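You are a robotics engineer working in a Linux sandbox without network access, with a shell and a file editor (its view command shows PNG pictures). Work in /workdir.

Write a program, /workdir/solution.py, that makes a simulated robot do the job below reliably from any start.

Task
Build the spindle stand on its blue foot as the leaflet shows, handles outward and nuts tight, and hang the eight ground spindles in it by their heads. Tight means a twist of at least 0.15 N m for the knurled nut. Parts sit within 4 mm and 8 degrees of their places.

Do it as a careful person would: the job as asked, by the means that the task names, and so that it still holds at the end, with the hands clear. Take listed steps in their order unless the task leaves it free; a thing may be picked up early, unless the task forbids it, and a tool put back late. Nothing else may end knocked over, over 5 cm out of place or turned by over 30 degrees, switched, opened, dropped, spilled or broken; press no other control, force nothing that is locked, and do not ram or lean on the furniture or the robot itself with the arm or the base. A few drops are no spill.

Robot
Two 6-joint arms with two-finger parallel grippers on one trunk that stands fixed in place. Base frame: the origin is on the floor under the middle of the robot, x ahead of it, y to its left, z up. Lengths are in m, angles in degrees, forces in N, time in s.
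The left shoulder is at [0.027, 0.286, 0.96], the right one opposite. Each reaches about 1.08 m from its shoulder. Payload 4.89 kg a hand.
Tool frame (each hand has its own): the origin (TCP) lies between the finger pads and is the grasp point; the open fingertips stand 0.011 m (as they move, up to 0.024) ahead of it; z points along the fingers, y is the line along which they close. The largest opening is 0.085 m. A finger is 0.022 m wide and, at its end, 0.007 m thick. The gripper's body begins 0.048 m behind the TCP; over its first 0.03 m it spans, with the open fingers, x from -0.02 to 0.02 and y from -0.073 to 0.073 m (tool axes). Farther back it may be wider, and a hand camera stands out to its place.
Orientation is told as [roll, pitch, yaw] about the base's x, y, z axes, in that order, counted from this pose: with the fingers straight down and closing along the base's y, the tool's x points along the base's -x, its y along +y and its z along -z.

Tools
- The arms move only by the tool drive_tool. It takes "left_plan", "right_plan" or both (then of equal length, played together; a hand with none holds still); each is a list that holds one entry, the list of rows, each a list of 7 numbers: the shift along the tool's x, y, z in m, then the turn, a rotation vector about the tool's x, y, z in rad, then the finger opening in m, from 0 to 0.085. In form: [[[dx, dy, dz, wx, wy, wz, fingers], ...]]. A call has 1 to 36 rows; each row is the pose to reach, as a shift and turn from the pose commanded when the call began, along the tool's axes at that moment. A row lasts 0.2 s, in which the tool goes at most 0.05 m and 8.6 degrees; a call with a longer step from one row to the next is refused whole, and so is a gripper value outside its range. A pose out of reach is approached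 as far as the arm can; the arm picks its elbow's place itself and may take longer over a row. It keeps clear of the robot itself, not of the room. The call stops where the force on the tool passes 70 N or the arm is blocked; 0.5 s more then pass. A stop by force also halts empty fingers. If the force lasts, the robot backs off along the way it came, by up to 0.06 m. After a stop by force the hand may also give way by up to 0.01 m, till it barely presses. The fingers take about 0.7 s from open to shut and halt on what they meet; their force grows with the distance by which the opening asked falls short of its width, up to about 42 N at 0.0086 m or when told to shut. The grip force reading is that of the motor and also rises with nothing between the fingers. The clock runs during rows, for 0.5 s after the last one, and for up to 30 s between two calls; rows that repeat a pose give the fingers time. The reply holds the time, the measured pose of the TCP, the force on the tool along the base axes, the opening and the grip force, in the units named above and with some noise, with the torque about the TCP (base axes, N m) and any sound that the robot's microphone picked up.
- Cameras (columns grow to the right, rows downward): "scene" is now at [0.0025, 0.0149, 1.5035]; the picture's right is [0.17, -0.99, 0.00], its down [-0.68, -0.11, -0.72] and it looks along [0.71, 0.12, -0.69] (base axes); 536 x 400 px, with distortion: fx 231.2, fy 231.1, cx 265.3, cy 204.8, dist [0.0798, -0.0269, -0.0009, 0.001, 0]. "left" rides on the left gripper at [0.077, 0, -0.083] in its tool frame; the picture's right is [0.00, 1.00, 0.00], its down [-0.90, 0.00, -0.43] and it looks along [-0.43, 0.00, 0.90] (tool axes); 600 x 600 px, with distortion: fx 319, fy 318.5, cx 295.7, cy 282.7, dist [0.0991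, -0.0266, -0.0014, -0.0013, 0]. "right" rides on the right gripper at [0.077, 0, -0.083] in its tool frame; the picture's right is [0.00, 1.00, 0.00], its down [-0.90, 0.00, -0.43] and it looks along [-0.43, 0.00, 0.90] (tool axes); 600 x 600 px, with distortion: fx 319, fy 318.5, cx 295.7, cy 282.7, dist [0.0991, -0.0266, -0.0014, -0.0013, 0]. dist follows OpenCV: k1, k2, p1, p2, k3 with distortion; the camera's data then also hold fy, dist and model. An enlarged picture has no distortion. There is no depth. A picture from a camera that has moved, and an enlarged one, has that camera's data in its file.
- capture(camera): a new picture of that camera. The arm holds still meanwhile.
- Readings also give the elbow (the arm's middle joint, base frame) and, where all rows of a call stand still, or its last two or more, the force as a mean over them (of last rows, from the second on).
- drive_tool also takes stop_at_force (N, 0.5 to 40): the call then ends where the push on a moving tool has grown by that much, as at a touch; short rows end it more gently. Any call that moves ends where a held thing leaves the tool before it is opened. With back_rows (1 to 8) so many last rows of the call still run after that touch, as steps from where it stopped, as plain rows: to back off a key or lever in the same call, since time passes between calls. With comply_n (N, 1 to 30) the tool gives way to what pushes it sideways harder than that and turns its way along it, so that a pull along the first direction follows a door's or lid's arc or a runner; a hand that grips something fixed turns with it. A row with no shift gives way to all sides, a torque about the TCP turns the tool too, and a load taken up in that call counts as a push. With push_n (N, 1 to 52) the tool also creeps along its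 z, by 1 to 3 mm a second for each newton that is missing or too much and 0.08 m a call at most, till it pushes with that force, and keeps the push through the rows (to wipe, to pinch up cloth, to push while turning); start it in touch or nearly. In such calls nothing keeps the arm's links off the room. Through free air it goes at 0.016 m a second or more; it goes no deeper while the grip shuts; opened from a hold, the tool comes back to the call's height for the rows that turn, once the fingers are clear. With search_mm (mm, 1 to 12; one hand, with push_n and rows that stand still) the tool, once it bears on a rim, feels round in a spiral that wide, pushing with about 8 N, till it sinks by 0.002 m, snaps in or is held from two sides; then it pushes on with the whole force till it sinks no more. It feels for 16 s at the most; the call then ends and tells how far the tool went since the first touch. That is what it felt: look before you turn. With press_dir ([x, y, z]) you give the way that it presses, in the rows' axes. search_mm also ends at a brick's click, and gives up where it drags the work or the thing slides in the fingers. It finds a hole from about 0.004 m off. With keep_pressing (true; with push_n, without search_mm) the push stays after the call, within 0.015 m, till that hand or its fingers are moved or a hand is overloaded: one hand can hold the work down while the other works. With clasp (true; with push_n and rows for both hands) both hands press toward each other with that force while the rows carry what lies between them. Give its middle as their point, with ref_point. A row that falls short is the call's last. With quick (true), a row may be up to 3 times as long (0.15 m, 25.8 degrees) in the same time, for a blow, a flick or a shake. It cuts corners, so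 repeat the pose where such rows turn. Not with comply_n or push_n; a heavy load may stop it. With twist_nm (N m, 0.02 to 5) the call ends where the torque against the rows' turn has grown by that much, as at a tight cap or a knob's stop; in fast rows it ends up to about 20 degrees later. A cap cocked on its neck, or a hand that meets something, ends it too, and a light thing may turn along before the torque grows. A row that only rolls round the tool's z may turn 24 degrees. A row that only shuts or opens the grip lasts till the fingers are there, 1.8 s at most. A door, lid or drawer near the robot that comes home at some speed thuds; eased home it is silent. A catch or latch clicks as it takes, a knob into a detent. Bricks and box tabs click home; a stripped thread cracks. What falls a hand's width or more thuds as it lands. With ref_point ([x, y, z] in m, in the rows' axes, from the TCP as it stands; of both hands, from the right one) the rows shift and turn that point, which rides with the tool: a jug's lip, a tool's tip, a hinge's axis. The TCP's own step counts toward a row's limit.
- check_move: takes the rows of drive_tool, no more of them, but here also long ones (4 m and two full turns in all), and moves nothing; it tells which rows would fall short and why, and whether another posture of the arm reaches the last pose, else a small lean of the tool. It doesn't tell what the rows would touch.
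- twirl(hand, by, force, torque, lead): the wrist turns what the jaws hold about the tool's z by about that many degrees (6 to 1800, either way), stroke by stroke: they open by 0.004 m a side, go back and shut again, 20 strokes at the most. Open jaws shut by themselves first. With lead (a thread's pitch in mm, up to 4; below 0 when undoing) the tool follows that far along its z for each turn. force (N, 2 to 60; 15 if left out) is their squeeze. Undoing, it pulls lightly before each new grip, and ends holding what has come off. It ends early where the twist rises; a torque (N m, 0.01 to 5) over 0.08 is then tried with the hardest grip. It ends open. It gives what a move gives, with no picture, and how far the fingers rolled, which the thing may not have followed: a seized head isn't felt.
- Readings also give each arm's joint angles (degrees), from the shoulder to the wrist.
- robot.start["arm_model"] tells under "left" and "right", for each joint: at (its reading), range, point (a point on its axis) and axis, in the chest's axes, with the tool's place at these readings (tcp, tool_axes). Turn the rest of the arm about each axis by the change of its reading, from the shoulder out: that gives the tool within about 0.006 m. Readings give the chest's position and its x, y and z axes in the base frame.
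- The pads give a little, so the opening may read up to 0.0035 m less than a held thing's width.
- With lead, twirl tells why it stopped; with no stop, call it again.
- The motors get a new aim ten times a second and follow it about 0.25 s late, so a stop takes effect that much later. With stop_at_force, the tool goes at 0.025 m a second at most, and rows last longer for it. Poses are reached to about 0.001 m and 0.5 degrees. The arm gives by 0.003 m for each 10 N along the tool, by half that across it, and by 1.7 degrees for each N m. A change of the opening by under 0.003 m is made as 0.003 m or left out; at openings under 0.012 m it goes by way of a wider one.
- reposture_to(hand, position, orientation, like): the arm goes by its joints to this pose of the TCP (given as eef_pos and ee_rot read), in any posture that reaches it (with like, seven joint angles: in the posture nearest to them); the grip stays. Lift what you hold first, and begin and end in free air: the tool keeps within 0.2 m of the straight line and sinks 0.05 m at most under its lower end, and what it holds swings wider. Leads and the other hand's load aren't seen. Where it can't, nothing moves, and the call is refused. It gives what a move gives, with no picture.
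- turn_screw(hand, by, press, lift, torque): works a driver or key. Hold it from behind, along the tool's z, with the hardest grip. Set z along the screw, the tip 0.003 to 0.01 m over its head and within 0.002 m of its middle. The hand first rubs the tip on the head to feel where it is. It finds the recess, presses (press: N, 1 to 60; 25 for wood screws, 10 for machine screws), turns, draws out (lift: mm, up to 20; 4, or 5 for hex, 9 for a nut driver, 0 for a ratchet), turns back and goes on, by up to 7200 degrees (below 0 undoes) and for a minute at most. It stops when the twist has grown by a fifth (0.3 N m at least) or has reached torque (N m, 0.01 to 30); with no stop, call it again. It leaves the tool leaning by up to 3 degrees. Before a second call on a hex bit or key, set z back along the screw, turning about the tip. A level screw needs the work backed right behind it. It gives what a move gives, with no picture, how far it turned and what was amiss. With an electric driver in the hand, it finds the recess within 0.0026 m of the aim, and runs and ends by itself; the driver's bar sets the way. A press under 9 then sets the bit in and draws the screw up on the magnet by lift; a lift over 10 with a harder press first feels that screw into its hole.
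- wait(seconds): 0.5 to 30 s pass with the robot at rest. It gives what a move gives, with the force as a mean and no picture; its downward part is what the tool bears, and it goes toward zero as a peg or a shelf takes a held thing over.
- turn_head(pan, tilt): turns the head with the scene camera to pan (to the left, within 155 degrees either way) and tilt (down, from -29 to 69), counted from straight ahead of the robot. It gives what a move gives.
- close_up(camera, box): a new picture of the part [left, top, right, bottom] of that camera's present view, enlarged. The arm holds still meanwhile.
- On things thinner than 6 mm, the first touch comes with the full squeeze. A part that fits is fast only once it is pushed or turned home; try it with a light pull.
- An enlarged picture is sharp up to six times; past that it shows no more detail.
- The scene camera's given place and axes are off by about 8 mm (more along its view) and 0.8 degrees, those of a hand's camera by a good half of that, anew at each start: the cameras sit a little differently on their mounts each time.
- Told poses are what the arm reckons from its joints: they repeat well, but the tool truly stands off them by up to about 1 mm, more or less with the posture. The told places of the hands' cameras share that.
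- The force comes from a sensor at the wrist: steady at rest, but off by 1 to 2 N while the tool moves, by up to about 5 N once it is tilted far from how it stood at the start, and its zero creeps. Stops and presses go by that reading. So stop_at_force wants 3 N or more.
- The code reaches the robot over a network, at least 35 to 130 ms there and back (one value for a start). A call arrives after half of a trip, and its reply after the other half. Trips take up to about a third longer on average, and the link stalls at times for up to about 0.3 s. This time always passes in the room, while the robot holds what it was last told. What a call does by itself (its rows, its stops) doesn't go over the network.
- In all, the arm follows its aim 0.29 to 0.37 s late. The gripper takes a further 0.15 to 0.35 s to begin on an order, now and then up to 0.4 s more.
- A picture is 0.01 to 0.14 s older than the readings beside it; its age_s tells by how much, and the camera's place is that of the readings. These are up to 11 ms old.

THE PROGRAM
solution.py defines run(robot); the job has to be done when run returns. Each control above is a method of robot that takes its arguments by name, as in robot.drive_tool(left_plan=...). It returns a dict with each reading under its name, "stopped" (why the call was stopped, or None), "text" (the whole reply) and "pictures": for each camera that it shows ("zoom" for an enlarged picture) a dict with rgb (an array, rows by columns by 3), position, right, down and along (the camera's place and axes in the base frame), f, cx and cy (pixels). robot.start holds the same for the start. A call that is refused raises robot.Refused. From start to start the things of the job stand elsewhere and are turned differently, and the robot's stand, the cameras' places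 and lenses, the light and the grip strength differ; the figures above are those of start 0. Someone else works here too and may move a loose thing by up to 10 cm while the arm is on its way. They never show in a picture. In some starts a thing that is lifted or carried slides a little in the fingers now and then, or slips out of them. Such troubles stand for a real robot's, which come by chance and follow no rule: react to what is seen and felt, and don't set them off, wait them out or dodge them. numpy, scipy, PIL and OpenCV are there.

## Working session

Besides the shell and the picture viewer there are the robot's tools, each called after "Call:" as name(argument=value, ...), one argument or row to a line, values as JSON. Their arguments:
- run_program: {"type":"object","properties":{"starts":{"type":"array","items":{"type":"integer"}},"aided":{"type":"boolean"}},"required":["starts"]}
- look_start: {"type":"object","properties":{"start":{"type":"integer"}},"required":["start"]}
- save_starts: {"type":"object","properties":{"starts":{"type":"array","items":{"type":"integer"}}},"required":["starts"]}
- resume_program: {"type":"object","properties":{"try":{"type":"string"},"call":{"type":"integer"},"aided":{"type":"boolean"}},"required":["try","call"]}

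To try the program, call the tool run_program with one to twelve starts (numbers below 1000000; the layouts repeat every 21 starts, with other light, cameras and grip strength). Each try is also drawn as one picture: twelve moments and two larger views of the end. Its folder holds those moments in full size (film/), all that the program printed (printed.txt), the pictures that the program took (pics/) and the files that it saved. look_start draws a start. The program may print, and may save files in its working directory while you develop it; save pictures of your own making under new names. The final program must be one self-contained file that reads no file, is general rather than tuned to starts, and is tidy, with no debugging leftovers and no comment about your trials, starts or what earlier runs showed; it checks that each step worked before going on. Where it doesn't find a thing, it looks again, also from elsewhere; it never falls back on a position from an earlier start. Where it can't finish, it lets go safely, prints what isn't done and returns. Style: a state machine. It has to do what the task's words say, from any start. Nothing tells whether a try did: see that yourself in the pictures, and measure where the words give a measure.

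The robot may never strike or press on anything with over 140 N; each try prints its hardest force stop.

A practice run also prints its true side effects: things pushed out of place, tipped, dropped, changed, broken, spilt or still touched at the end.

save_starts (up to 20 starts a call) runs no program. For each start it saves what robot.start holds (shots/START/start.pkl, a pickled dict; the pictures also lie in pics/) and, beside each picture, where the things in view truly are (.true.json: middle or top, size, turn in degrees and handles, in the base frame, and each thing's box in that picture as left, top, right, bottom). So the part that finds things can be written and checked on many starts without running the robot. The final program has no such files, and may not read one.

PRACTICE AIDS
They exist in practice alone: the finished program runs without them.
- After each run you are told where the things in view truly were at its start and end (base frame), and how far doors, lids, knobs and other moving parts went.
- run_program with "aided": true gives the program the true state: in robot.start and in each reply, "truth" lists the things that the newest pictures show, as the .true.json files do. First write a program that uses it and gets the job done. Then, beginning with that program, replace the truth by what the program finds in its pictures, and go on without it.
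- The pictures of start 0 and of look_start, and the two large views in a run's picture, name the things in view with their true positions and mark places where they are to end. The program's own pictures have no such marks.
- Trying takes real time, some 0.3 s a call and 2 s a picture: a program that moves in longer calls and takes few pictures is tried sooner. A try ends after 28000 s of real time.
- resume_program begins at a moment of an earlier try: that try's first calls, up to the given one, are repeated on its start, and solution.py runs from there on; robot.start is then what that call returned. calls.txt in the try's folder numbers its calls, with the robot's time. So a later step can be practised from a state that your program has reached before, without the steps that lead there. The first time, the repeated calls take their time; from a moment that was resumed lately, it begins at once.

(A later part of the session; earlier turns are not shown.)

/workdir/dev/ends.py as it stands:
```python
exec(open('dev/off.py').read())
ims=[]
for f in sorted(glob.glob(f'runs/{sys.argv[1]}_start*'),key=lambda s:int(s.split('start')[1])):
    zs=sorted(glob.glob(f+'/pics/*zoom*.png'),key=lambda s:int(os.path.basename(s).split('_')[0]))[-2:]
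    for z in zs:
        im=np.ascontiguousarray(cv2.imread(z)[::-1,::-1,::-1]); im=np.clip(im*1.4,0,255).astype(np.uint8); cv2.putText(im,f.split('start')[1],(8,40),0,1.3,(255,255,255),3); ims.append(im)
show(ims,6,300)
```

Call:
run_program(
  starts=[404,405,406,407,408,409,410,411,412,413,414,415],
)

```text
start 404: the program ran to its end; ended at 2026 s after 833 calls; force stops 0; side effects: none; picture: runs/054_start404/film.png
truly, at the start (base frame, m): stand foot middle [0.824, 0.244, 0.757], turned 16.0 degrees; hole plate middle [0.894, 0.516, 0.775], turned -94.0 degrees; lifting handle middle [0.667, 0.63, 0.753], turned -6.0 degrees; lifting handle middle [0.787, 0.509, 0.754], turned 177.0 degrees; stand leg middle [0.765, 0.01, 0.83], turned -90.0 degrees; stand leg middle [0.765, -0.05, 0.83], turned -90.0 degrees; stand leg middle [0.765, -0.11, 0.83], turned -90.0 degrees; stand leg middle [0.765, -0.17, 0.83], turned -90.0 degrees; ground spindle middle [0.885, 0.032, 0.772], turned -90.0 degrees; ground spindle middle [0.885, 0.0, 0.772], turned -90.0 degrees; ground spindle middle [0.885, -0.032, 0.772], turned -90.0 degrees; ground spindle middle [0.885, -0.064, 0.772], turned -90.0 degrees; ground spindle middle [0.885, -0.096, 0.772], turned -90.0 degrees; ground spindle middle [0.885, -0.128, 0.772], turned -90.0 degrees; ground spindle middle [0.885, -0.16, 0.772], turned -90.0 degrees; ground spindle middle [0.885, -0.192, 0.772], turned -90.0 degrees
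truly, at the end (base frame, m): stand foot middle [0.748, 0.219, 0.757], turned 90.0 degrees; hole plate middle [0.748, 0.219, 0.877], turned -90.0 degrees; lifting handle middle [0.747, 0.109, 0.884], turned -91.0 degrees; lifting handle middle [0.749, 0.33, 0.884], turned 90.0 degrees; stand leg middle [0.798, 0.314, 0.824], turned -1.0 degrees; stand leg middle [0.698, 0.314, 0.824], turned -1.0 degrees; stand leg middle [0.697, 0.125, 0.824], turned -92.0 degrees; ground spindle middle [0.771, 0.272, 0.836], turned -6.0 degrees; ground spindle middle [0.77, 0.236, 0.836], turned -6.0 degrees; ground spindle middle [0.771, 0.201, 0.836], turned -5.0 degrees; ground spindle middle [0.769, 0.164, 0.836], turned -6.0 degrees; ground spindle middle [0.727, 0.273, 0.836], turned -5.0 degrees; ground spindle middle [0.727, 0.237, 0.836], turned -5.0 degrees; ground spindle middle [0.726, 0.202, 0.836], turned -7.0 degrees; ground spindle middle [0.726, 0.165, 0.836], turned -7.0 degrees; knurled nut middle [0.798, 0.314, 0.897], turned 44.0 degrees
FETCH_HANDLE: the fingers could not take hold

start 405: the program ran to its end; ended at 1825 s after 759 calls; force stops 0; side effects: none; picture: runs/054_start405/film.png
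truly, at the start (base frame, m): stand foot middle [0.696, 0.176, 0.757], turned 176.0 degrees; hole plate middle [0.787, 0.529, 0.775], turned -88.0 degrees; lifting handle middle [0.675, 0.611, 0.754], turned 36.0 degrees; lifting handle middle [0.637, 0.37, 0.752], turned 7.0 degrees; stand leg middle [0.709, 0.005, 0.83], turned -92.0 degrees; stand leg middle [0.708, -0.055, 0.83], turned -92.0 degrees; stand leg middle [0.706, -0.115, 0.83], turned -92.0 degrees; stand leg middle [0.704, -0.175, 0.83], turned -92.0 degrees; ground spindle middle [0.83, 0.024, 0.772], turned -92.0 degrees; ground spindle middle [0.829, -0.008, 0.772], turned -92.0 degrees; ground spindle middle [0.828, -0.04, 0.772], turned -92.0 degrees; ground spindle middle [0.827, -0.072, 0.772], turned -92.0 degrees; ground spindle middle [0.826, -0.104, 0.772], turned -92.0 degrees; ground spindle middle [0.826, -0.136, 0.772], turned -92.0 degrees; ground spindle middle [0.825, -0.168, 0.772], turned -92.0 degrees; ground spindle middle [0.824, -0.2, 0.772], turned -92.0 degrees
truly, at the end (base frame, m): stand foot middle [0.699, 0.193, 0.757], turned 98.0 degrees; hole plate middle [0.699, 0.193, 0.877], turned -82.0 degrees; lifting handle middle [0.715, 0.083, 0.884], turned -82.0 degrees; lifting handle middle [0.683, 0.303, 0.884], turned 98.0 degrees; stand leg middle [0.734, 0.294, 0.824], turned 7.0 degrees; stand leg middle [0.636, 0.279, 0.824], turned 8.0 degrees; stand leg middle [0.663, 0.092, 0.824], turned -83.0 degrees; ground spindle middle [0.713, 0.25, 0.836], turned 16.0 degrees; ground spindle middle [0.718, 0.215, 0.836], turned 11.0 degrees; ground spindle middle [0.723, 0.178, 0.836], turned 11.0 degrees; ground spindle middle [0.728, 0.143, 0.836], turned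 9.0 degrees; ground spindle middle [0.67, 0.244, 0.836], turned 10.0 degrees; ground spindle middle [0.675, 0.207, 0.836], turned 9.0 degrees; ground spindle middle [0.679, 0.172, 0.836], turned 9.0 degrees; ground spindle middle [0.685, 0.136, 0.836], turned 9.0 degrees; knurled nut middle [0.734, 0.294, 0.897], turned -71.0 degrees

start 406: the program ran to its end; ended at 1987 s after 858 calls; force stops 0; side effects: none; picture: runs/054_start406/film.png
truly, at the start (base frame, m): stand foot middle [0.878, 0.189, 0.757], turned -93.0 degrees; hole plate middle [0.9, 0.506, 0.775], turned -95.0 degrees; lifting handle middle [0.738, 0.618, 0.754], turned 49.0 degrees; lifting handle middle [0.727, 0.38, 0.754], turned -16.0 degrees; stand leg middle [0.759, -0.032, 0.83], turned -83.0 degrees; stand leg middle [0.766, -0.091, 0.83], turned -83.0 degrees; stand leg middle [0.773, -0.151, 0.83], turned -83.0 degrees; stand leg middle [0.78, -0.21, 0.83], turned -83.0 degrees; ground spindle middle [0.875, 0.004, 0.772], turned -83.0 degrees; ground spindle middle [0.879, -0.027, 0.772], turned -83.0 degrees; ground spindle middle [0.883, -0.059, 0.772], turned -83.0 degrees; ground spindle middle [0.887, -0.091, 0.772], turned -83.0 degrees; ground spindle middle [0.89, -0.123, 0.772], turned -83.0 degrees; ground spindle middle [0.894, -0.155, 0.772], turned -83.0 degrees; ground spindle middle [0.898, -0.186, 0.772], turned -83.0 degrees; ground spindle middle [0.902, -0.218, 0.772], turned -83.0 degrees
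truly, at the end (base frame, m): stand foot middle [0.743, 0.177, 0.757], turned -90.0 degrees; hole plate middle [0.743, 0.177, 0.877], turned -90.0 degrees; lifting handle middle [0.744, 0.066, 0.884], turned -90.0 degrees; lifting handle middle [0.743, 0.288, 0.884], turned 91.0 degrees; stand leg middle [0.793, 0.272, 0.824], turned -1.0 degrees; stand leg middle [0.693, 0.271, 0.824], turned 0.0 degrees; stand leg middle [0.693, 0.082, 0.824], turned -91.0 degrees; ground spindle middle [0.764, 0.23, 0.836], turned 2.0 degrees; ground spindle middle [0.766, 0.195, 0.836], turned 7.0 degrees; ground spindle middle [0.766, 0.159, 0.836], turned 10.0 degrees; ground spindle middle [0.766, 0.123, 0.836], turned 6.0 degrees; ground spindle middle [0.721, 0.231, 0.836], turned 3.0 degrees; ground spindle middle [0.722, 0.195, 0.836], turned 3.0 degrees; ground spindle middle [0.722, 0.159, 0.836], turned 2.0 degrees; ground spindle middle [0.722, 0.123, 0.836], turned 6.0 degrees; knurled nut middle [0.793, 0.272, 0.897], turned -101.0 degrees
FETCH_HANDLE: the handle is no longer where it was

start 407: the program ran to its end; ended at 1943 s after 791 calls; force stops 0; side effects: none; picture: runs/054_start407/film.png
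truly, at the start (base frame, m): stand foot middle [0.832, 0.227, 0.757], turned -160.0 degrees; hole plate middle [0.9, 0.572, 0.775], turned -86.0 degrees; lifting handle middle [0.716, 0.672, 0.754], turned 88.0 degrees; lifting handle middle [0.75, 0.491, 0.754], turned -86.0 degrees; stand leg middle [0.765, 0.01, 0.83], turned -90.0 degrees; stand leg middle [0.765, -0.05, 0.83], turned -90.0 degrees; stand leg middle [0.765, -0.11, 0.83], turned -90.0 degrees; stand leg middle [0.765, -0.17, 0.83], turned -90.0 degrees; ground spindle middle [0.885, 0.032, 0.772], turned -90.0 degrees; ground spindle middle [0.885, 0.0, 0.772], turned -90.0 degrees; ground spindle middle [0.885, -0.032, 0.772], turned -90.0 degrees; ground spindle middle [0.885, -0.064, 0.772], turned -90.0 degrees; ground spindle middle [0.885, -0.096, 0.772], turned -90.0 degrees; ground spindle middle [0.885, -0.128, 0.772], turned -90.0 degrees; ground spindle middle [0.885, -0.16, 0.772], turned -90.0 degrees; ground spindle middle [0.885, -0.192, 0.772], turned -90.0 degrees
truly, at the end (base frame, m): stand foot middle [0.751, 0.238, 0.757], turned -90.0 degrees; hole plate middle [0.752, 0.237, 0.877], turned -90.0 degrees; lifting handle middle [0.751, 0.127, 0.884], turned -91.0 degrees; lifting handle middle [0.752, 0.348, 0.884], turned 90.0 degrees; stand leg middle [0.802, 0.332, 0.824], turned -2.0 degrees; stand leg middle [0.702, 0.333, 0.824], turned -1.0 degrees; stand leg middle [0.7, 0.143, 0.824], turned -91.0 degrees; ground spindle middle [0.774, 0.291, 0.836], turned 5.0 degrees; ground spindle middle [0.774, 0.255, 0.836], turned 4.0 degrees; ground spindle middle [0.774, 0.218, 0.836], turned 2.0 degrees; ground spindle middle [0.774, 0.183, 0.836], turned 4.0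 degrees; ground spindle middle [0.731, 0.291, 0.836], turned 1.0 degrees; ground spindle middle [0.73, 0.255, 0.836], turned 2.0 degrees; ground spindle middle [0.73, 0.219, 0.836], turned -2.0 degrees; ground spindle middle [0.729, 0.183, 0.836], turned 1.0 degrees; knurled nut middle [0.802, 0.332, 0.897], turned -45.0 degrees

start 408: the program ran to its end; ended at 2032 s after 856 calls; force stops 0; side effects: none; picture: runs/054_start408/film.png
truly, at the start (base frame, m): stand foot middle [0.744, 0.143, 0.757], turned 6.0 degrees; hole plate middle [0.85, 0.442, 0.775], turned -86.0 degrees; lifting handle middle [0.699, 0.466, 0.754], turned 76.0 degrees; lifting handle middle [0.7, 0.361, 0.754], turned -86.0 degrees; stand leg middle [0.727, -0.079, 0.83], turned -82.0 degrees; stand leg middle [0.735, -0.138, 0.83], turned -82.0 degrees; stand leg middle [0.744, -0.197, 0.83], turned -82.0 degrees; stand leg middle [0.752, -0.257, 0.83], turned -82.0 degrees; ground spindle middle [0.843, -0.04, 0.772], turned -82.0 degrees; ground spindle middle [0.847, -0.071, 0.772], turned -82.0 degrees; ground spindle middle [0.852, -0.103, 0.772], turned -82.0 degrees; ground spindle middle [0.856, -0.135, 0.772], turned -82.0 degrees; ground spindle middle [0.861, -0.166, 0.772], turned -82.0 degrees; ground spindle middle [0.865, -0.198, 0.772], turned -82.0 degrees; ground spindle middle [0.87, -0.23, 0.772], turned -82.0 degrees; ground spindle middle [0.874, -0.261, 0.772], turned -82.0 degrees
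truly, at the end (base frame, m): stand foot middle [0.732, 0.139, 0.757], turned 90.0 degrees; hole plate middle [0.732, 0.138, 0.877], turned -91.0 degrees; lifting handle middle [0.731, 0.028, 0.884], turned -91.0 degrees; lifting handle middle [0.732, 0.249, 0.884], turned 89.0 degrees; stand leg middle [0.782, 0.233, 0.824], turned -1.0 degrees; stand leg middle [0.781, 0.043, 0.824], turned -1.0 degrees; stand leg middle [0.683, 0.234, 0.824], turned 0.0 degrees; stand leg middle [0.681, 0.044, 0.824], turned -91.0 degrees; ground spindle middle [0.755, 0.192, 0.836], turned -3.0 degrees; ground spindle middle [0.753, 0.156, 0.836], turned -2.0 degrees; ground spindle middle [0.754, 0.121, 0.836], turned 10.0 degrees; ground spindle middle [0.753, 0.085, 0.836], turned -7.0 degrees; ground spindle middle [0.71, 0.193, 0.836], turned -2.0 degrees; ground spindle middle [0.71, 0.156, 0.836], turned -5.0 degrees; ground spindle middle [0.709, 0.121, 0.836], turned -3.0 degrees; ground spindle middle [0.71, 0.085, 0.836], turned -3.0 degrees

start 409: the program ran to its end; ended at 1866 s after 775 calls; force stops 0; side effects: none; picture: runs/054_start409/film.png
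truly, at the start (base frame, m): stand foot middle [0.755, 0.131, 0.757], turned -87.0 degrees; hole plate middle [0.824, 0.461, 0.775], turned -88.0 degrees; lifting handle middle [0.614, 0.505, 0.754], turned 143.0 degrees; lifting handle middle [0.671, 0.351, 0.754], turned -82.0 degrees; stand leg middle [0.663, -0.093, 0.83], turned -93.0 degrees; stand leg middle [0.659, -0.153, 0.83], turned -93.0 degrees; stand leg middle [0.656, -0.213, 0.83], turned -93.0 degrees; stand leg middle [0.653, -0.273, 0.83], turned -93.0 degrees; ground spindle middle [0.784, -0.077, 0.772], turned -93.0 degrees; ground spindle middle [0.782, -0.109, 0.772], turned -93.0 degrees; ground spindle middle [0.78, -0.141, 0.772], turned -93.0 degrees; ground spindle middle [0.779, -0.173, 0.772], turned -93.0 degrees; ground spindle middle [0.777, -0.205, 0.772], turned -93.0 degrees; ground spindle middle [0.775, -0.237, 0.772], turned -93.0 degrees; ground spindle middle [0.774, -0.269, 0.772], turned -93.0 degrees; ground spindle middle [0.772, -0.301, 0.772], turned -93.0 degrees
truly, at the end (base frame, m): stand foot middle [0.661, 0.137, 0.757], turned -82.0 degrees; hole plate middle [0.66, 0.137, 0.877], turned -82.0 degrees; lifting handle middle [0.676, 0.028, 0.884], turned -82.0 degrees; lifting handle middle [0.645, 0.246, 0.884], turned 98.0 degrees; stand leg middle [0.697, 0.238, 0.824], turned 6.0 degrees; stand leg middle [0.723, 0.05, 0.824], turned 7.0 degrees; stand leg middle [0.598, 0.224, 0.824], turned 7.0 degrees; stand leg middle [0.625, 0.036, 0.824], turned -84.0 degrees; ground spindle middle [0.675, 0.194, 0.836], turned 18.0 degrees; ground spindle middle [0.679, 0.157, 0.836], turned 9.0 degrees; ground spindle middle [0.685, 0.122, 0.836], turned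 11.0 degrees; ground spindle middle [0.689, 0.087, 0.836], turned 9.0 degrees; ground spindle middle [0.632, 0.187, 0.836], turned 9.0 degrees; ground spindle middle [0.637, 0.152, 0.836], turned 9.0 degrees; ground spindle middle [0.641, 0.116, 0.836], turned 10.0 degrees; ground spindle middle [0.646, 0.081, 0.836], turned 9.0 degrees

start 410: the program ran to its end; ended at 1899 s after 807 calls; force stops 0; side effects: none; picture: runs/054_start410/film.png
truly, at the start (base frame, m): stand foot middle [0.83, 0.255, 0.757], turned -22.0 degrees; hole plate middle [0.891, 0.575, 0.775], turned -93.0 degrees; lifting handle middle [0.728, 0.707, 0.754], turned 10.0 degrees; lifting handle middle [0.736, 0.557, 0.754], turned -33.0 degrees; stand leg middle [0.765, 0.06, 0.83], turned -90.0 degrees; stand leg middle [0.765, 0.0, 0.83], turned -90.0 degrees; stand leg middle [0.765, -0.06, 0.83], turned -90.0 degrees; stand leg middle [0.765, -0.12, 0.83], turned -90.0 degrees; ground spindle middle [0.885, 0.082, 0.772], turned -90.0 degrees; ground spindle middle [0.885, 0.05, 0.772], turned -90.0 degrees; ground spindle middle [0.885, 0.018, 0.772], turned -90.0 degrees; ground spindle middle [0.885, -0.014, 0.772], turned -90.0 degrees; ground spindle middle [0.885, -0.046, 0.772], turned -90.0 degrees; ground spindle middle [0.885, -0.078, 0.772], turned -90.0 degrees; ground spindle middle [0.885, -0.11, 0.772], turned -90.0 degrees; ground spindle middle [0.885, -0.142, 0.772], turned -90.0 degrees
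truly, at the end (base frame, m): stand foot middle [0.771, 0.272, 0.757], turned -90.0 degrees; hole plate middle [0.771, 0.271, 0.877], turned -90.0 degrees; lifting handle middle [0.771, 0.161, 0.884], turned -91.0 degrees; lifting handle middle [0.77, 0.382, 0.884], turned 90.0 degrees; stand leg middle [0.821, 0.367, 0.824], turned -2.0 degrees; stand leg middle [0.721, 0.367, 0.824], turned -2.0 degrees; stand leg middle [0.72, 0.177, 0.824], turned -92.0 degrees; ground spindle middle [0.793, 0.325, 0.836], turned -3.0 degrees; ground spindle middle [0.793, 0.289, 0.836], turned 0.0 degrees; ground spindle middle [0.793, 0.254, 0.836], turned 2.0 degrees; ground spindle middle [0.793, 0.218, 0.836], turned -1.0 degrees; ground spindle middle [0.749, 0.326, 0.836], turned -2.0 degrees; ground spindle middle [0.749, 0.29, 0.836], turned 1.0 degrees; ground spindle middle [0.749, 0.253, 0.836], turned 1.0 degrees; ground spindle middle [0.749, 0.217, 0.836], turned -4.0 degrees; knurled nut middle [0.821, 0.367, 0.897], turned 155.0 degrees

start 411: the program ran to its end; ended at 1926 s after 848 calls; force stops 0; side effects: none; picture: runs/054_start411/film.png
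truly, at the start (base frame, m): stand foot middle [0.711, 0.136, 0.757], turned 14.0 degrees; hole plate middle [0.804, 0.453, 0.775], turned -86.0 degrees; lifting handle middle [0.594, 0.546, 0.754], turned 14.0 degrees; lifting handle middle [0.658, 0.401, 0.754], turned 136.0 degrees; stand leg middle [0.651, -0.092, 0.83], turned -80.0 degrees; stand leg middle [0.661, -0.151, 0.83], turned -80.0 degrees; stand leg middle [0.671, -0.21, 0.83], turned -80.0 degrees; stand leg middle [0.681, -0.269, 0.83], turned -80.0 degrees; ground spindle middle [0.766, -0.05, 0.772], turned -80.0 degrees; ground spindle middle [0.771, -0.081, 0.772], turned -80.0 degrees; ground spindle middle [0.777, -0.113, 0.772], turned -80.0 degrees; ground spindle middle [0.782, -0.145, 0.772], turned -80.0 degrees; ground spindle middle [0.787, -0.176, 0.772], turned -80.0 degrees; ground spindle middle [0.793, -0.208, 0.772], turned -80.0 degrees; ground spindle middle [0.798, -0.239, 0.772], turned -80.0 degrees; ground spindle middle [0.803, -0.271, 0.772], turned -80.0 degrees
truly, at the end (base frame, m): stand foot middle [0.683, 0.136, 0.757], turned 90.0 degrees; hole plate middle [0.683, 0.137, 0.877], turned -90.0 degrees; lifting handle middle [0.683, 0.026, 0.884], turned -90.0 degrees; lifting handle middle [0.683, 0.247, 0.884], turned 89.0 degrees; stand leg middle [0.734, 0.231, 0.824], turned -2.0 degrees; stand leg middle [0.733, 0.041, 0.824], turned -2.0 degrees; stand leg middle [0.633, 0.231, 0.824], turned -1.0 degrees; stand leg middle [0.633, 0.041, 0.824], turned -92.0 degrees; ground spindle middle [0.705, 0.191, 0.836], turned 1.0 degrees; ground spindle middle [0.705, 0.154, 0.836], turned 0.0 degrees; ground spindle middle [0.705, 0.119, 0.836], turned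 -7.0 degrees; ground spindle middle [0.705, 0.083, 0.836], turned -6.0 degrees; ground spindle middle [0.661, 0.191, 0.836], turned 0.0 degrees; ground spindle middle [0.661, 0.155, 0.836], turned 2.0 degrees; ground spindle middle [0.661, 0.118, 0.836], turned -1.0 degrees; ground spindle middle [0.661, 0.082, 0.836], turned 0.0 degrees
FETCH_NUT: the nut is no longer where it was

start 412: the program ran to its end; ended at 2090 s after 857 calls; force stops 0; side effects: none; picture: runs/054_start412/film.png
truly, at the start (base frame, m): stand foot middle [0.838, 0.186, 0.757], turned -176.0 degrees; hole plate middle [0.926, 0.584, 0.775], turned -92.0 degrees; lifting handle middle [0.694, 0.574, 0.754], turned 166.0 degrees; lifting handle middle [0.807, 0.477, 0.754], turned 10.0 degrees; stand leg middle [0.765, 0.01, 0.83], turned -90.0 degrees; stand leg middle [0.765, -0.05, 0.83], turned -90.0 degrees; stand leg middle [0.765, -0.11, 0.83], turned -90.0 degrees; stand leg middle [0.765, -0.17, 0.83], turned -90.0 degrees; ground spindle middle [0.885, 0.032, 0.772], turned -90.0 degrees; ground spindle middle [0.885, 0.0, 0.772], turned -90.0 degrees; ground spindle middle [0.885, -0.032, 0.772], turned -90.0 degrees; ground spindle middle [0.885, -0.064, 0.772], turned -90.0 degrees; ground spindle middle [0.885, -0.096, 0.772], turned -90.0 degrees; ground spindle middle [0.885, -0.128, 0.772], turned -90.0 degrees; ground spindle middle [0.885, -0.16, 0.772], turned -90.0 degrees; ground spindle middle [0.885, -0.192, 0.772], turned -90.0 degrees
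truly, at the end (base frame, m): stand foot middle [0.761, 0.242, 0.757], turned -90.0 degrees; hole plate middle [0.76, 0.242, 0.877], turned -90.0 degrees; lifting handle middle [0.76, 0.131, 0.884], turned -90.0 degrees; lifting handle middle [0.761, 0.352, 0.884], turned 90.0 degrees; stand leg middle [0.811, 0.337, 0.824], turned -2.0 degrees; stand leg middle [0.711, 0.337, 0.824], turned -2.0 degrees; stand leg middle [0.711, 0.148, 0.824], turned -91.0 degrees; ground spindle middle [0.783, 0.296, 0.836], turned 3.0 degrees; ground spindle middle [0.783, 0.259, 0.836], turned 3.0 degrees; ground spindle middle [0.783, 0.224, 0.836], turned 12.0 degrees; ground spindle middle [0.782, 0.188, 0.836], turned 7.0 degrees; ground spindle middle [0.739, 0.297, 0.836], turned -1.0 degrees; ground spindle middle [0.738, 0.26, 0.836], turned 8.0 degrees; ground spindle middle [0.739, 0.224, 0.836], turned 9.0 degrees; ground spindle middle [0.738, 0.189, 0.836], turned -1.0 degrees; knurled nut middle [0.811, 0.337, 0.897], turned -160.0 degrees

start 413: the program ran to its end; ended at 1929 s after 828 calls; force stops 0; side effects: none; picture: runs/054_start413/film.png
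truly, at the start (base frame, m): stand foot middle [0.743, 0.229, 0.757], turned -84.0 degrees; hole plate middle [0.9, 0.576, 0.775], turned -85.0 degrees; lifting handle middle [0.723, 0.653, 0.754], turned 51.0 degrees; lifting handle middle [0.811, 0.493, 0.754], turned 172.0 degrees; stand leg middle [0.708, 0.023, 0.83], turned -96.0 degrees; stand leg middle [0.702, -0.037, 0.83], turned -96.0 degrees; stand leg middle [0.696, -0.097, 0.83], turned -96.0 degrees; stand leg middle [0.69, -0.156, 0.83], turned -96.0 degrees; ground spindle middle [0.829, 0.032, 0.772], turned -96.0 degrees; ground spindle middle [0.826, 0.001, 0.772], turned -96.0 degrees; ground spindle middle [0.823, -0.031, 0.772], turned -96.0 degrees; ground spindle middle [0.82, -0.063, 0.772], turned -96.0 degrees; ground spindle middle [0.816, -0.095, 0.772], turned -96.0 degrees; ground spindle middle [0.813, -0.127, 0.772], turned -96.0 degrees; ground spindle middle [0.81, -0.159, 0.772], turned -96.0 degrees; ground spindle middle [0.807, -0.19, 0.772], turned -96.0 degrees
truly, at the end (base frame, m): stand foot middle [0.751, 0.239, 0.757], turned -90.0 degrees; hole plate middle [0.751, 0.239, 0.877], turned -90.0 degrees; lifting handle middle [0.751, 0.349, 0.884], turned 90.0 degrees; lifting handle middle [0.751, 0.128, 0.884], turned -90.0 degrees; stand leg middle [0.802, 0.333, 0.824], turned -1.0 degrees; stand leg middle [0.702, 0.334, 0.824], turned -2.0 degrees; stand leg middle [0.701, 0.144, 0.824], turned -92.0 degrees; ground spindle middle [0.774, 0.293, 0.836], turned -6.0 degrees; ground spindle middle [0.774, 0.258, 0.836], turned -5.0 degrees; ground spindle middle [0.774, 0.221, 0.836], turned -3.0 degrees; ground spindle middle [0.773, 0.185, 0.836], turned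 -9.0 degrees; ground spindle middle [0.73, 0.293, 0.836], turned 1.0 degrees; ground spindle middle [0.73, 0.257, 0.836], turned -4.0 degrees; ground spindle middle [0.73, 0.222, 0.836], turned -3.0 degrees; ground spindle middle [0.73, 0.185, 0.836], turned -3.0 degrees; knurled nut middle [0.802, 0.333, 0.897], turned -120.0 degrees

start 414: the program ran to its end; ended at 1863 s after 812 calls; force stops 0; side effects: none; picture: runs/054_start414/film.png
truly, at the start (base frame, m): stand foot middle [0.715, 0.264, 0.757], turned 109.0 degrees; hole plate middle [0.886, 0.594, 0.775], turned -86.0 degrees; lifting handle middle [0.735, 0.697, 0.754], turned -59.0 degrees; lifting handle middle [0.719, 0.509, 0.754], turned 169.0 degrees; stand leg middle [0.726, 0.047, 0.83], turned -92.0 degrees; stand leg middle [0.724, -0.013, 0.83], turned -92.0 degrees; stand leg middle [0.722, -0.073, 0.83], turned -92.0 degrees; stand leg middle [0.72, -0.133, 0.83], turned -92.0 degrees; ground spindle middle [0.847, 0.065, 0.772], turned -92.0 degrees; ground spindle middle [0.845, 0.033, 0.772], turned -92.0 degrees; ground spindle middle [0.844, 0.001, 0.772], turned -92.0 degrees; ground spindle middle [0.843, -0.031, 0.772], turned -92.0 degrees; ground spindle middle [0.842, -0.063, 0.772], turned -92.0 degrees; ground spindle middle [0.841, -0.095, 0.772], turned -92.0 degrees; ground spindle middle [0.84, -0.127, 0.772], turned -92.0 degrees; ground spindle middle [0.839, -0.159, 0.772], turned -92.0 degrees
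truly, at the end (base frame, m): stand foot middle [0.757, 0.269, 0.757], turned 90.0 degrees; hole plate middle [0.757, 0.269, 0.877], turned -90.0 degrees; lifting handle middle [0.757, 0.158, 0.884], turned -91.0 degrees; lifting handle middle [0.757, 0.38, 0.884], turned 90.0 degrees; stand leg middle [0.807, 0.364, 0.824], turned -1.0 degrees; stand leg middle [0.807, 0.174, 0.824], turned -1.0 degrees; stand leg middle [0.707, 0.364, 0.824], turned -2.0 degrees; stand leg middle [0.708, 0.174, 0.824], turned -91.0 degrees; ground spindle middle [0.78, 0.322, 0.836], turned -13.0 degrees; ground spindle middle [0.78, 0.287, 0.836], turned -11.0 degrees; ground spindle middle [0.779, 0.25, 0.836], turned -9.0 degrees; ground spindle middle [0.78, 0.215, 0.836], turned 6.0 degrees; ground spindle middle [0.735, 0.322, 0.836], turned -6.0 degrees; ground spindle middle [0.736, 0.286, 0.836], turned -7.0 degrees; ground spindle middle [0.736, 0.251, 0.836], turned -13.0 degrees; ground spindle middle [0.736, 0.214, 0.836], turned -9.0 degrees

start 415: the program ran to its end; ended at 2317 s after 1214 calls; force stops 0; side effects: none; picture: runs/054_start415/film.png
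truly, at the start (base frame, m): stand foot middle [0.816, 0.163, 0.757], turned -87.0 degrees; hole plate middle [0.905, 0.515, 0.775], turned -79.0 degrees; lifting handle middle [0.751, 0.615, 0.754], turned 132.0 degrees; lifting handle middle [0.814, 0.407, 0.754], turned -154.0 degrees; stand leg middle [0.788, -0.038, 0.83], turned -96.0 degrees; stand leg middle [0.783, -0.098, 0.83], turned -96.0 degrees; stand leg middle [0.777, -0.158, 0.83], turned -96.0 degrees; stand leg middle [0.771, -0.217, 0.83], turned -96.0 degrees; ground spindle middle [0.91, -0.028, 0.772], turned -96.0 degrees; ground spindle middle [0.907, -0.06, 0.772], turned -96.0 degrees; ground spindle middle [0.904, -0.092, 0.772], turned -96.0 degrees; ground spindle middle [0.901, -0.124, 0.772], turned -96.0 degrees; ground spindle middle [0.897, -0.156, 0.772], turned -96.0 degrees; ground spindle middle [0.894, -0.188, 0.772], turned -96.0 degrees; ground spindle middle [0.891, -0.219, 0.772], turned -96.0 degrees; ground spindle middle [0.888, -0.251, 0.772], turned -96.0 degrees
truly, at the end (base frame, m): stand foot middle [0.743, 0.183, 0.757], turned -90.0 degrees; hole plate middle [0.743, 0.183, 0.877], turned -90.0 degrees; lifting handle middle [0.743, 0.073, 0.884], turned -90.0 degrees; lifting handle middle [0.742, 0.294, 0.884], turned 90.0 degrees; stand leg middle [0.793, 0.089, 0.824], turned -2.0 degrees; stand leg middle [0.693, 0.278, 0.824], turned -2.0 degrees; stand leg middle [0.694, 0.088, 0.824], turned -90.0 degrees; ground spindle middle [0.91, -0.028, 0.772], turned -96.0 degrees; ground spindle middle [0.907, -0.06, 0.772], turned -96.0 degrees; ground spindle middle [0.904, -0.092, 0.772], turned -96.0 degrees; ground spindle middle [0.901, -0.124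, 0.772], turned -96.0 degrees; ground spindle middle [0.897, -0.156, 0.772], turned -96.0 degrees; ground spindle middle [0.894, -0.188, 0.772], turned -96.0 degrees; ground spindle middle [0.891, -0.219, 0.772], turned -96.0 degrees; ground spindle middle [0.888, -0.251, 0.772], turned -96.0 degrees; knurled nut middle [0.223, 0.031, 0.054], turned 173.0 degrees
SET_NUT: the left arm was stopped: stopped in row 10 (left hand): the held thing left the tool; the commanded pose is now the measured one
TURN_NUT: the right arm was stopped: stopped in row 11 (right hand): the held thing left the tool; the commanded pose is now the measured one
MEASURE_NUT: no nut could be made out
MEASURE_NUT: there is no free way for the right arm
MEASURE_NUT: there is no free way for the right arm
FIND_NUTS: no nut was found
MEASURE_NUT: no nut could be made out
FIND_NUTS: no nut was found
MEASURE_NUT: there is no free way for the right arm
MEASURE_NUT: no nut could be made out
Not done: 1 x nut, 8 x spindle
```

```bash
cd /workdir && python3 dev/ends.py 054 && ls runs/054_start415 && cat runs/054_start415/printed.txt && cat src/68_nuts.py
```

```text
calls.txt
film
film.png
pics
printed.txt
solution.py
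SET_NUT: the left arm was stopped: stopped in row 10 (left hand): the held thing left the tool; the commanded pose is now the measured one
TURN_NUT: the right arm was stopped: stopped in row 11 (right hand): the held thing left the tool; the commanded pose is now the measured one
MEASURE_NUT: no nut could be made out
MEASURE_NUT: there is no free way for the right arm
MEASURE_NUT: there is no free way for the right arm
FIND_NUTS: no nut was found
MEASURE_NUT: no nut could be made out
FIND_NUTS: no nut was found
MEASURE_NUT: there is no free way for the right arm
MEASURE_NUT: no nut could be made out
Not done: 1 x nut, 8 x spindle


# ---------------------------------------------------------------- step 5: the nuts

# A nut's frame lies in the middle of its knurl, z pointing away from the collar.
KNURL_RADIUS, KNURL_HALF, COLLAR_RADIUS, COLLAR_END = 0.011, 0.0055, 0.0078, 0.0105
NUT_RIMS = np.array([(KNURL_HALF, 0.0103), (KNURL_HALF - 0.0006, KNURL_RADIUS), (0.0006 - KNURL_HALF, KNURL_RADIUS),
                     (0.0005 - COLLAR_END, COLLAR_RADIUS), (-COLLAR_END, 0.0073)])
NUT_WIDTH, NUT_PLAY = 2 * KNURL_RADIUS, 0.008
NUT_OPENING = NUT_WIDTH + NUT_PLAY
NUT_UNDER_TOOL = fingertip_lead(NUT_WIDTH) - KNURL_HALF + 0.0005
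SNUG, TIGHT, FIRM = 0.1, 0.17, 0.26
STEEP = -0.7

# Ways to grip a nut: how far the fingertips go past its middle, and how far they stand aside from it.
FULL_GRIPS = list(product((0.001, 0.0035, 0.006), (0, -0.004, 0.004)))
SLIGHT_GRIPS = list(product((-0.003, 0.0, 0.003), (0, -0.004, 0.004, -0.008, 0.008)))


def nut_shape(eye):
    """The rims of a nut that show from the eye, and the sides of its knurl."""
    def arc(z, radius, count, least):
        rim = circle(z * Z, radius, count)
        return rim[rim.across @ unit(level(eye)) > least]

    parts = [rod_outline(eye, KNURL_RADIUS, -KNURL_HALF, KNURL_HALF, 3)]
    steep = abs(unit(eye)[2])
    if steep < 0.2:
        parts += [arc(KNURL_HALF, 0.0106, 32, 0), arc(-KNURL_HALF, 0.0106, 32, 0), arc(-COLLAR_END, 0.0075, 24, 0.3)]
    elif eye[2] > 0:
        parts += [arc(KNURL_HALF, 0.0106, 32, -2), arc(KNURL_HALF, 0.0037, 24, -2), arc(-0.005, KNURL_RADIUS, 32, 0.2)]
    else:
        parts += [arc(-COLLAR_END, 0.0075, 24, -2), arc(-COLLAR_END, 0.0037, 24, -2),
                  arc(-KNURL_HALF, 0.0106, 32, -0.6), arc(0.005, KNURL_RADIUS, 32, 0.2)]
    return joined(parts)


def nut_reach(axes, normals):
    """How far a nut stands out from its middle along each normal, for each direction of its axis."""
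    along = (axes @ normals.T)[..., None]
    return (along * NUT_RIMS[:, 0] + np.sqrt(np.maximum(1 - along ** 2, 0)) * NUT_RIMS[:, 1]).max(-1)


def brass_outline(view, near, radius):
    """The planes through the camera that touch the brass thing near a place, or None."""
    scale, middle = view.pixels_per_metre(near), view.project(near)
    rows, columns = np.indices(view.clear.shape)
    away = np.hypot(columns - middle[0], rows - middle[1])
    mask = is_brass(view.smooth(0.0002 * scale)) & (away < radius * scale) & (view.clear > 0)
    size = max(int(0.0012 * scale), 2)
    mask = cv2.morphologyEx(mask.astype(np.uint8), cv2.MORPH_OPEN, np.ones((size | 1,) * 2, np.uint8))
    labels = cv2.connectedComponents(mask)[1]
    counts = np.bincount(labels[(away < 0.012 * scale) & (labels > 0)], minlength=1)
    return touching_planes(view, labels == counts.argmax()) if counts.max() > (0.008 * scale) ** 2 else None


def nut_guesses(views, near):
    """Some unlike poses of a nut whose outline fits the brass in the pictures, the best first."""
    axes = all_directions(2000)
    for radius in (0.024, 0.016):
        outlines = [planes for planes in (brass_outline(view, near, radius) for view in views) if planes is not None]
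        if len(outlines) < 2:
            return []
        planes = np.vstack(outlines)
        middles, misfits = fit_between(planes, nut_reach(axes, planes[:, :3]), 0.0004)
        near = middles[misfits.argmin()]
    guesses = []
    for _ in range(6):
        best = misfits.argmin()
        guesses.append((Pose(middles[best], rotation(swing(Z, axes[best]))), misfits[best]))
        misfits[axes @ axes[best] > 0.88] = np.inf
    return guesses


def face_marks(view, nut):
    """The share of the nut's face that is not plain in a picture, as it should be."""
    eye = nut.inverse()(view.pose.p)
    if abs(unit(eye)[2]) < 0.35:
        return 0.0
    z, radii = (KNURL_HALF, np.arange(0.0048, 0.0097, 0.0004)) if eye[2] > 0 else (-COLLAR_END, (0.0048, 0.0055, 0.0062))
    pixels = view.project(nut(np.array([circle(z * Z, radius, 24).points for radius in radii])))
    brightness = np.log(sample(view.smooth(1), pixels).mean(-1) + 8)
    return float((np.ptp(brightness, axis=0) > 0.2).mean())


def fit_nut(views, near):
    """The pose of the nut near a place, and how well the pictures bear it out."""
    best = (None, 0.0)
    for guess, misfit in nut_guesses(views, near):
        nut = refine(views, nut_shape, guess, leeway(0.001, 0.001, 0.001, 6, 6), (0.0012, 0.0007))
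        marks = np.mean([face_marks(view, nut) for view in views])
        score = agreement(views, nut_shape, nut, 0.0004) - 500 * misfit - 0.3 * marks
        note("    nut guess", guess.R[:, 2], round(misfit * 1e3, 2), "->", nut.R[:, 2], round(marks, 2), round(score, 2))
        if score > best[1]:
            best = (nut, score)
    return best


def for_nuts(bench, view):
    """The picture, with the plate's yellow made grey and the nuts on their studs left out."""
    red, blue, _ = tints(view.smooth(1))
    plate = view.covered(bench.stand(box_corners(0.12, 0.076, PLATE_TOP - 0.012, PLATE_TOP + 0.005))) & (red - blue < 1.08)
    view.image[plate] = view.image[plate].mean(-1, keepdims=True)
    for corner in bench.nuts_on:
        view.hide(nut_seat(bench.stand, corner)(box_corners(0.015, 0.015, -0.013, 0.012)))
    return view


def brass_spots(bench, view, centre, half):
    """The places on the bench or on the plate at which a picture shows a nut-sized patch of brass."""
    plan = Plan(at_height(centre, bench.top + 0.018), half, 0.002)
    brass = (plan.votes([for_nuts(bench, view)], is_brass) > 0).astype(np.float32)
    filled, spots = cv2.GaussianBlur(brass, (0, 0), 3), []
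    off_table = np.abs(plan.points[..., 0] - bench.rack.p[0] - 0.02) > 0.2
    filled[off_table | (cv2.dilate(cv2.blur(brass, (25, 25)), np.ones((15, 15))) > 0.6)] = 0
    while filled.max() > 0.4 and len(spots) < 8:
        low = plan.points.reshape(-1, 3)[filled.argmax()]
        high = view.at_height(view.project(low), bench.stand.p[2] + HANDLE_TOP)
        spots.append(high if (np.abs(bench.stand.inverse()(high))[:2] < [0.11, 0.064]).all() else low)
        filled[np.linalg.norm(plan.points - low, axis=-1) < 0.019] = 0
    return spots


def survey_nuts(bench):
    """Look for the loose nuts: on and round the rack and the stand, then farther off."""
    missing = len(CORNERS) - len(bench.nuts_on)
    bench.loose_nuts = []
    searches = ((bench.right, bench.rack([-0.06, 0, 0]), FROM_THE_FRONT),
                (bench.left, bench.stand([0, -0.03, 0]), FROM_THE_FRONT + FROM_LOW_DOWN),
                (bench.right, bench.rack([0.08, -0.05, 0]), FROM_ALL_ROUND),
                (bench.left, bench.stand([-0.05, 0.08, 0]), FROM_ALL_ROUND))
    for count, (arm, target, sides) in enumerate(searches):
        for view in bench.views(bench.call_up(arm), target, 0.33, sides):
            if arm is bench.right:
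                bench.follow_rack(view)
            for spot in brass_spots(bench, view, target, 0.3):
                if all(norm(level(spot - nut.p)) > 0.018 for nut in bench.loose_nuts + bench.false_nuts):
                    bench.loose_nuts.append(Pose(spot))
            note("nuts", [nut.p for nut in bench.loose_nuts])
            if len(bench.loose_nuts) >= missing:
                return
        if bench.loose_nuts and count > 0:
            return
    bench.false_nuts = []
    raise Setback("no nut was found")


def measure_nut(bench, arm, near):
    """The pose of the nut near a place, from enlarged pictures taken from several sides; or None."""
    views, nut, score = [], None, 0.0
    for lean, turn in ((30, 45), (0, 0), (30, -45), (15, 90), (15, -90), (45, 0), (45, 25), (45, -25)):
        if bench.vantage(arm, near, 0.17, lean, turn) is None:
            continue
        bench.visit(bench.call_up(arm), near, 0.17, lean=lean, turn=turn)
        views.append(for_nuts(bench, arm.look_at([near], 50)))
        nut, score = fit_nut(views, near)
        if len(views) > 2 and (score > 0.5 or all(brass_outline(view, near, 0.024) is None for view in views)):
            break
    note("nut", *((nut.p, nut.R[:, 2], nut.tilt, score) if nut else ("none",)))
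    return nut.shifted((bench.top - arm.top) * Z) if score > 0.35 else None


def standing_flat(bench, nut):
    """The nut's pose made true if it stands upright on a level place, else None."""
    height = nut.p[2] - COLLAR_END - bench.top
    support = min((0.0, TRAY_FLOOR, BOARD_HEIGHT, BOARD_HEIGHT + BLOCK_HEIGHT, FOOT_HEIGHT + PLATE_TOP),
                  key=lambda level: abs(level - height))
    if nut.tilt < 8 and abs(support - height) < 0.003:
        return Pose(at_height(nut.p, bench.top + support + COLLAR_END))
    return None


def screwing_grasp(bench, nut):
    """The left hand's grasp from straight above on an upright nut, or None if there is no room or reach."""
    arm, place = bench.left, nut.p + NUT_UNDER_TOOL * Z
    turns = np.arange(-90, 91, 15)
    grasps = [Pose(place, tool_axes(arm.bearing(place) + turn)) for turn in turns]
    gaps = room(grasps, NUT_OPENING, among_nuts(bench, arm)) * [not arm.failed_at(grasp) for grasp in grasps]
    best = (np.minimum(gaps, 0.005) - 1e-5 * np.abs(turns)).argmax()
    return grasps[best] if gaps[best] > 0.002 and bench.allows(arm, grasps[best], grasps[best].shifted(0.06 * Z)) else None


def nut_grasps(bench, arm, nut, grips):
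    """The grasps on a nut for which there is room, each as a pose, the width gripped and a cost."""
    axis = nut.R[:, 2]
    first = unit(np.cross(axis, Z)) if 5 < nut.tilt < 175 else unit(np.cross(axis, X))
    ways = [(about(axis, spin) @ first, nut.p, NUT_WIDTH) for spin in range(0, 360, 15)]
    ways += [(side * axis, nut([0, 0, (KNURL_HALF - COLLAR_END) / 2]), KNURL_HALF + COLLAR_END) for side in (-1, 1)]
    grasps, things = [], among_nuts(bench, arm)
    for across, middle, width in ways:
        poses, costs = [], []
        for lean, (bite, aside) in product(range(-60, 61, 10), grips):
            ahead = about(across, lean) @ unit(across[2] * across - Z)
            if abs(across[2]) < 0.6 and ahead[2] < -0.45:
                insecure = bite < 0.002 and width == NUT_WIDTH and abs(ahead @ axis) < 0.7
                axes = np.column_stack([np.cross(across, ahead), across, ahead])
                poses.append(Pose(middle + axes @ [aside, 0, bite - fingertip_lead(width)], axes))
                costs.append((1 + ahead[2]) + 20 * (ahead[2] > STEEP) + 10 * insecure + 40 * (0.006 - bite) + 20 * abs(aside))
        if poses:
            gaps = room(poses, width + NUT_PLAY, things)
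            grasps += [(pose, width, cost + cramp(gap)) for pose, cost, gap in zip(poses, costs, gaps)
                       if gap > 0.0008 and not arm.failed_at(pose)]
    return grasps


def landing_cost(before, after):
    """How bad it is to let a nut go at a tilt, given the tilt at which it lay; None where it may fall any way."""
    if after < 26:
        return (after / 22) ** 2
    if 80 < after < 108:
        return (3 if before > 115 else 8) + ((after - 92) / 14) ** 2
    return 12 if after > 160 else None


def set_down_pose(bench, arm, held, width, lean):
    """Where the hand, at a lean, can set its nut down on the rack for the left hand to take; or None."""
    axis = tool_axes(0, lean, 180) @ held.R[:, 2]
    low = nut_reach(axis[None], -Z[None])[0, 0]
    rack, things = Pose(at_height(bench.rack.p, arm.top + BOARD_HEIGHT), bench.rack.R), among_nuts(bench, arm)
    spots = [rack([x, y, 0]) for y in (0.06, 0.112, 0.0, -0.06) for x in (-0.046, -0.078)]
    if axis[2] > 0.8:
        spots += [rack([0, y, BLOCK_HEIGHT]) for y in (0.06, 0.0, -0.06)]
    choices = []
    for spot in spots:
        upright = Pose(at_height(spot, spot[2] - arm.top + bench.top + COLLAR_END))
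        if any(norm(level(spot - nut.p)) < 0.036 for nut in bench.loose_nuts):
            continue
        if axis[2] > 0.8 and screwing_grasp(bench, upright) is None:
            continue
        axes = [tool_axes(rack.yaw + head, lean, 180) for head in range(0, 360, 15)]
        poses = [Pose(spot + (low + 0.001) * Z - R @ held.p, R) for R in axes]
        gaps = room(poses, width + NUT_PLAY, things)
        choices += [(cramp(gap) + 0.01 * len(choices) / 24, pose) for gap, pose in zip(gaps, poses) if gap > 0.001]
    for _, pose in sorted(choices, key=lambda choice: choice[0]):
        if bench.allows(arm, pose, pose.shifted(0.05 * Z)):
            return pose
    return None


def can_fetch(bench, arm, grasp, opening):
    """Whether the arm can close in on a grasp along the fingers, and rise from it."""
    way = [grasp.shifted(-0.015 * grasp.R[:, 2]), grasp.shifted(-0.03 * grasp.R[:, 2]), grasp.shifted(0.05 * Z)]
    return room(way, opening, bench.tall_things()).min() > 0.002 and bench.allows(arm, grasp, *way[1:])


def plan_turning(bench, arm, nut, grips):
    """The grasp, the width gripped and the setting down that bring a nut nearest to standing upright; or None."""
    plans, leans = [], {lean: tool_axes(0, lean, 180)[2] for lean in range(-40, 81, 5)}
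    for grasp, width, cost in nut_grasps(bench, arm, nut, grips):
        held = grasp.inverse() @ nut
        for lean, upward in leans.items():
            landing = landing_cost(nut.tilt, angle_between(upward, held.R[:, 2]))
            if landing is not None:
                plans.append((cost + landing + (lean / 70) ** 2, grasp, width, held, lean))
    reached, placed = {}, {}
    for cost, grasp, width, held, lean in sorted(plans, key=lambda plan: plan[0]):
        if id(grasp) not in reached:
            reached[id(grasp)] = can_fetch(bench, arm, grasp, width + NUT_PLAY)
        kind = (lean, *np.round(np.r_[held.p * 1000, held.R[:, 2] * 10]))
        if reached[id(grasp)] and kind not in placed and len(placed) < 150:
            placed[kind] = set_down_pose(bench, arm, held, width, lean)
            if placed[kind] is not None:
                note("plan", arm.side, round(cost, 2), "pick", grasp.R[:, 2], width, held.p * 1e3, "place lean", lean, placed[kind].R[:, 2], bench.rack.inverse()((placed[kind] @ held).p), (placed[kind] @ held).tilt, len(placed))
                return grasp, width, placed[kind]
    return None


def turn_nut(bench, lying):
    """Take a nut and set it down nearer to upright, within the left hand's reach; returns where."""
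    for grips, arm in product((FULL_GRIPS, SLIGHT_GRIPS), bench.arms_for(lying.p)):
        nut = lying.shifted((arm.top - bench.top) * Z)
        plan = plan_turning(bench, arm, nut, grips)
        if plan is not None:
            break
    else:
        raise Setback("there is no way to take hold of the nut")
    grasp, width, place = plan
    opening = width + NUT_PLAY
    bench.go(bench.call_up(arm), grasp.shifted(-0.03 * grasp.R[:, 2]), opening)
    seen = sight(arm.look_at([nut.p], 50), nut_shape, nut, unit(nut.p - arm.pose(CAMERA)), "nut")
    take(arm, grasp.shifted(seen.p - nut.p), 0.03, width, slack=0.003)
    held = arm.pose.inverse() @ seen
    lift(arm, 0.04 * (Z if grasp.R[2, 2] < STEEP else -grasp.R[:, 2]), "nut")
    bench.go(arm, place.shifted(0.03 * Z))
    check_hold(arm, width, "nut")
    arm.settle(place.shifted(0.005 * Z), held.p, within=0.001)
    arm.shift(-0.009 * Z, step=0.002, stop_at_force=4)
    note("set down", (arm.pose.p - place.p) * 1e3, arm.force)
    spot = (arm.pose @ held).p
    arm.grip(opening + 0.002)
    arm.shift(0.035 * unit(Z - arm.pose.R[:, 2]), step=0.01)
    return spot


def fetch_nut(bench, nut):
    """Take an upright nut from above with the left hand; returns its pose in the hand."""
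    arm, grasp = bench.left, screwing_grasp(bench, nut)
    bench.go(arm, grasp.shifted(0.03 * Z), NUT_OPENING)
    seen = sight(arm.look_at([nut.p], 50), nut_shape, nut, Z, "nut")
    take(arm, grasp.shifted(seen.p - nut.p), 0.03, NUT_WIDTH)
    held = arm.pose.inverse() @ Pose(seen.p, arm.pose.R @ FINGERS_DOWN)
    lift(arm, 0.03 * Z, "nut")
    return held


def nut_seat(stand, corner):
    """The pose of a nut that is screwed home."""
    return stand @ Pose(CORNERS[corner] + (HANDLE_TOP + COLLAR_END) * Z)


def nut_on_stud(view, seat):
    """How high over its seat a picture shows a nut on the stud, or None."""
    fits = [follow([view], nut_shape, seat.shifted(height * Z), 0, 0, leeway(0.0005, 0.0005, 0.002))
            for height in np.arange(0, 0.0121, 0.003)]
    nut, share = max(fits, key=lambda fit: fit[1])
    face = sample(view.smooth(1), view.project(nut(circle(KNURL_HALF * Z, 0.0075, 24).points)))
    note("nut on stud", (nut.p - seat.p) * 1e3, share, is_brass(face).mean())
    return nut.p[2] - seat.p[2] if share > 0.55 and is_brass(face).mean() > 0.6 else None


def set_nut(bench, held, corner):
    """Bring the nut in the hand in over the plate's middle line, lower it onto a stud, and keep hold of it."""
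    arm = bench.left

    def seat():
        return nut_seat(bench.stand, corner).p

    def hand_over(height):
        return Pose(seat() + height * Z, about(Z, arm.bearing(seat()))) @ held.inverse()

    def threaded():
        return ((arm.pose @ held).p - seat())[2] < stud - 0.005

    stud = STUD_TIP - HANDLE_TOP
    inside = np.clip(bench.stand.inverse()(arm.pose.p)[0], -0.06, 0.06) * X
    bench.go(arm, hand_over(stud + 0.022).shifted(bench.stand.R @ (inside - CORNERS[corner])))
    arm.move(hand_over(stud + 0.015), LOADED_SHIFT)
    for _ in range(4):
        check_hold(arm, NUT_WIDTH, "nut")
        bench.follow_plate(arm.look())
        nut = arm.pose @ held
        nut = refine([arm.look_at([nut.p], 50)], nut_shape, nut, leeway(0.001, 0.0005))
        note("nut in hand", (nut.p - (arm.pose @ held).p) * 1e3)
        held = arm.pose.inverse() @ nut
        arm.settle(hand_over(stud + 0.002), held.p, within=0.0003)
        arm.shift(-(stud + 0.002) * Z, step=0.003, stop_at_force=5)
        note("on stud", ((arm.pose @ held).p - seat()) * 1e3, arm.force)
        if not threaded():
            arm.feel(5, 0.002)
            note("felt", ((arm.pose @ held).p - seat()) * 1e3, arm.force)
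        if threaded():
            return
        arm.move(hand_over(stud + 0.015), step=0.01)
    raise Setback("the nut would not go over the stud")


def regrip_nut(bench, corner):
    """Take hold of a nut that is on its stud already; returns how high over its seat it is."""
    arm, seat = bench.left, nut_seat(bench.stand, corner)
    grasp = Pose(seat.p + NUT_UNDER_TOOL * Z, tool_axes(arm.bearing(seat.p)))
    bench.go(arm, grasp.shifted(0.04 * Z), NUT_OPENING)
    bench.follow_plate(arm.look())
    moved = nut_seat(bench.stand, corner)
    height = nut_on_stud(arm.look_at([moved.p], 50), moved)
    if height is None:
        raise Setback("there is no nut on the stud")
    take(arm, grasp.shifted(moved.p - seat.p + height * Z), 0.025, NUT_WIDTH)
    return height


def run_down(arm):
    """Twirl the nut in the hand down its stud until the twist rises, and rise from it."""
    for _ in range(3):
        if arm.link.call("twirl", hand=arm.side, by=1800, force=25, torque=SNUG, lead=1)["stopped"]:
            break
    arm.opening = arm.width
    arm.shift(0.04 * Z)


def pull_tight(arm):
    """Twist the nut in the hand in slow strokes, firmly unless the fingers slip; returns whether it is tight."""
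    start = arm.pose
    stroke = [start @ Pose(np.zeros(3), about(Z, 1.5 * (row + 1))) for row in range(MOST_ROWS)]
    for torque in (FIRM, FIRM, TIGHT, TIGHT, TIGHT):
        stopped = arm.play(stroke, twist_nm=torque)
        note("pulled", torque, bool(stopped), turn_between(start, arm.pose))
        if stopped and "torque grew" in stopped:
            return True
        arm.grip(NUT_OPENING)
        arm.move(start)
        arm.grip(0)
    return False


def tighten_nut(bench, corner):
    """Screw a nut down its stud until it is tight."""
    arm = bench.left
    if not holds(arm, NUT_WIDTH):
        regrip_nut(bench, corner)
    for _ in range(3):
        run_down(arm)
        if regrip_nut(bench, corner) < 0.0025 and pull_tight(arm):
            arm.grip(NUT_OPENING)
            arm.shift(0.04 * Z)
            return
    raise Setback("the nut is not tight")
```

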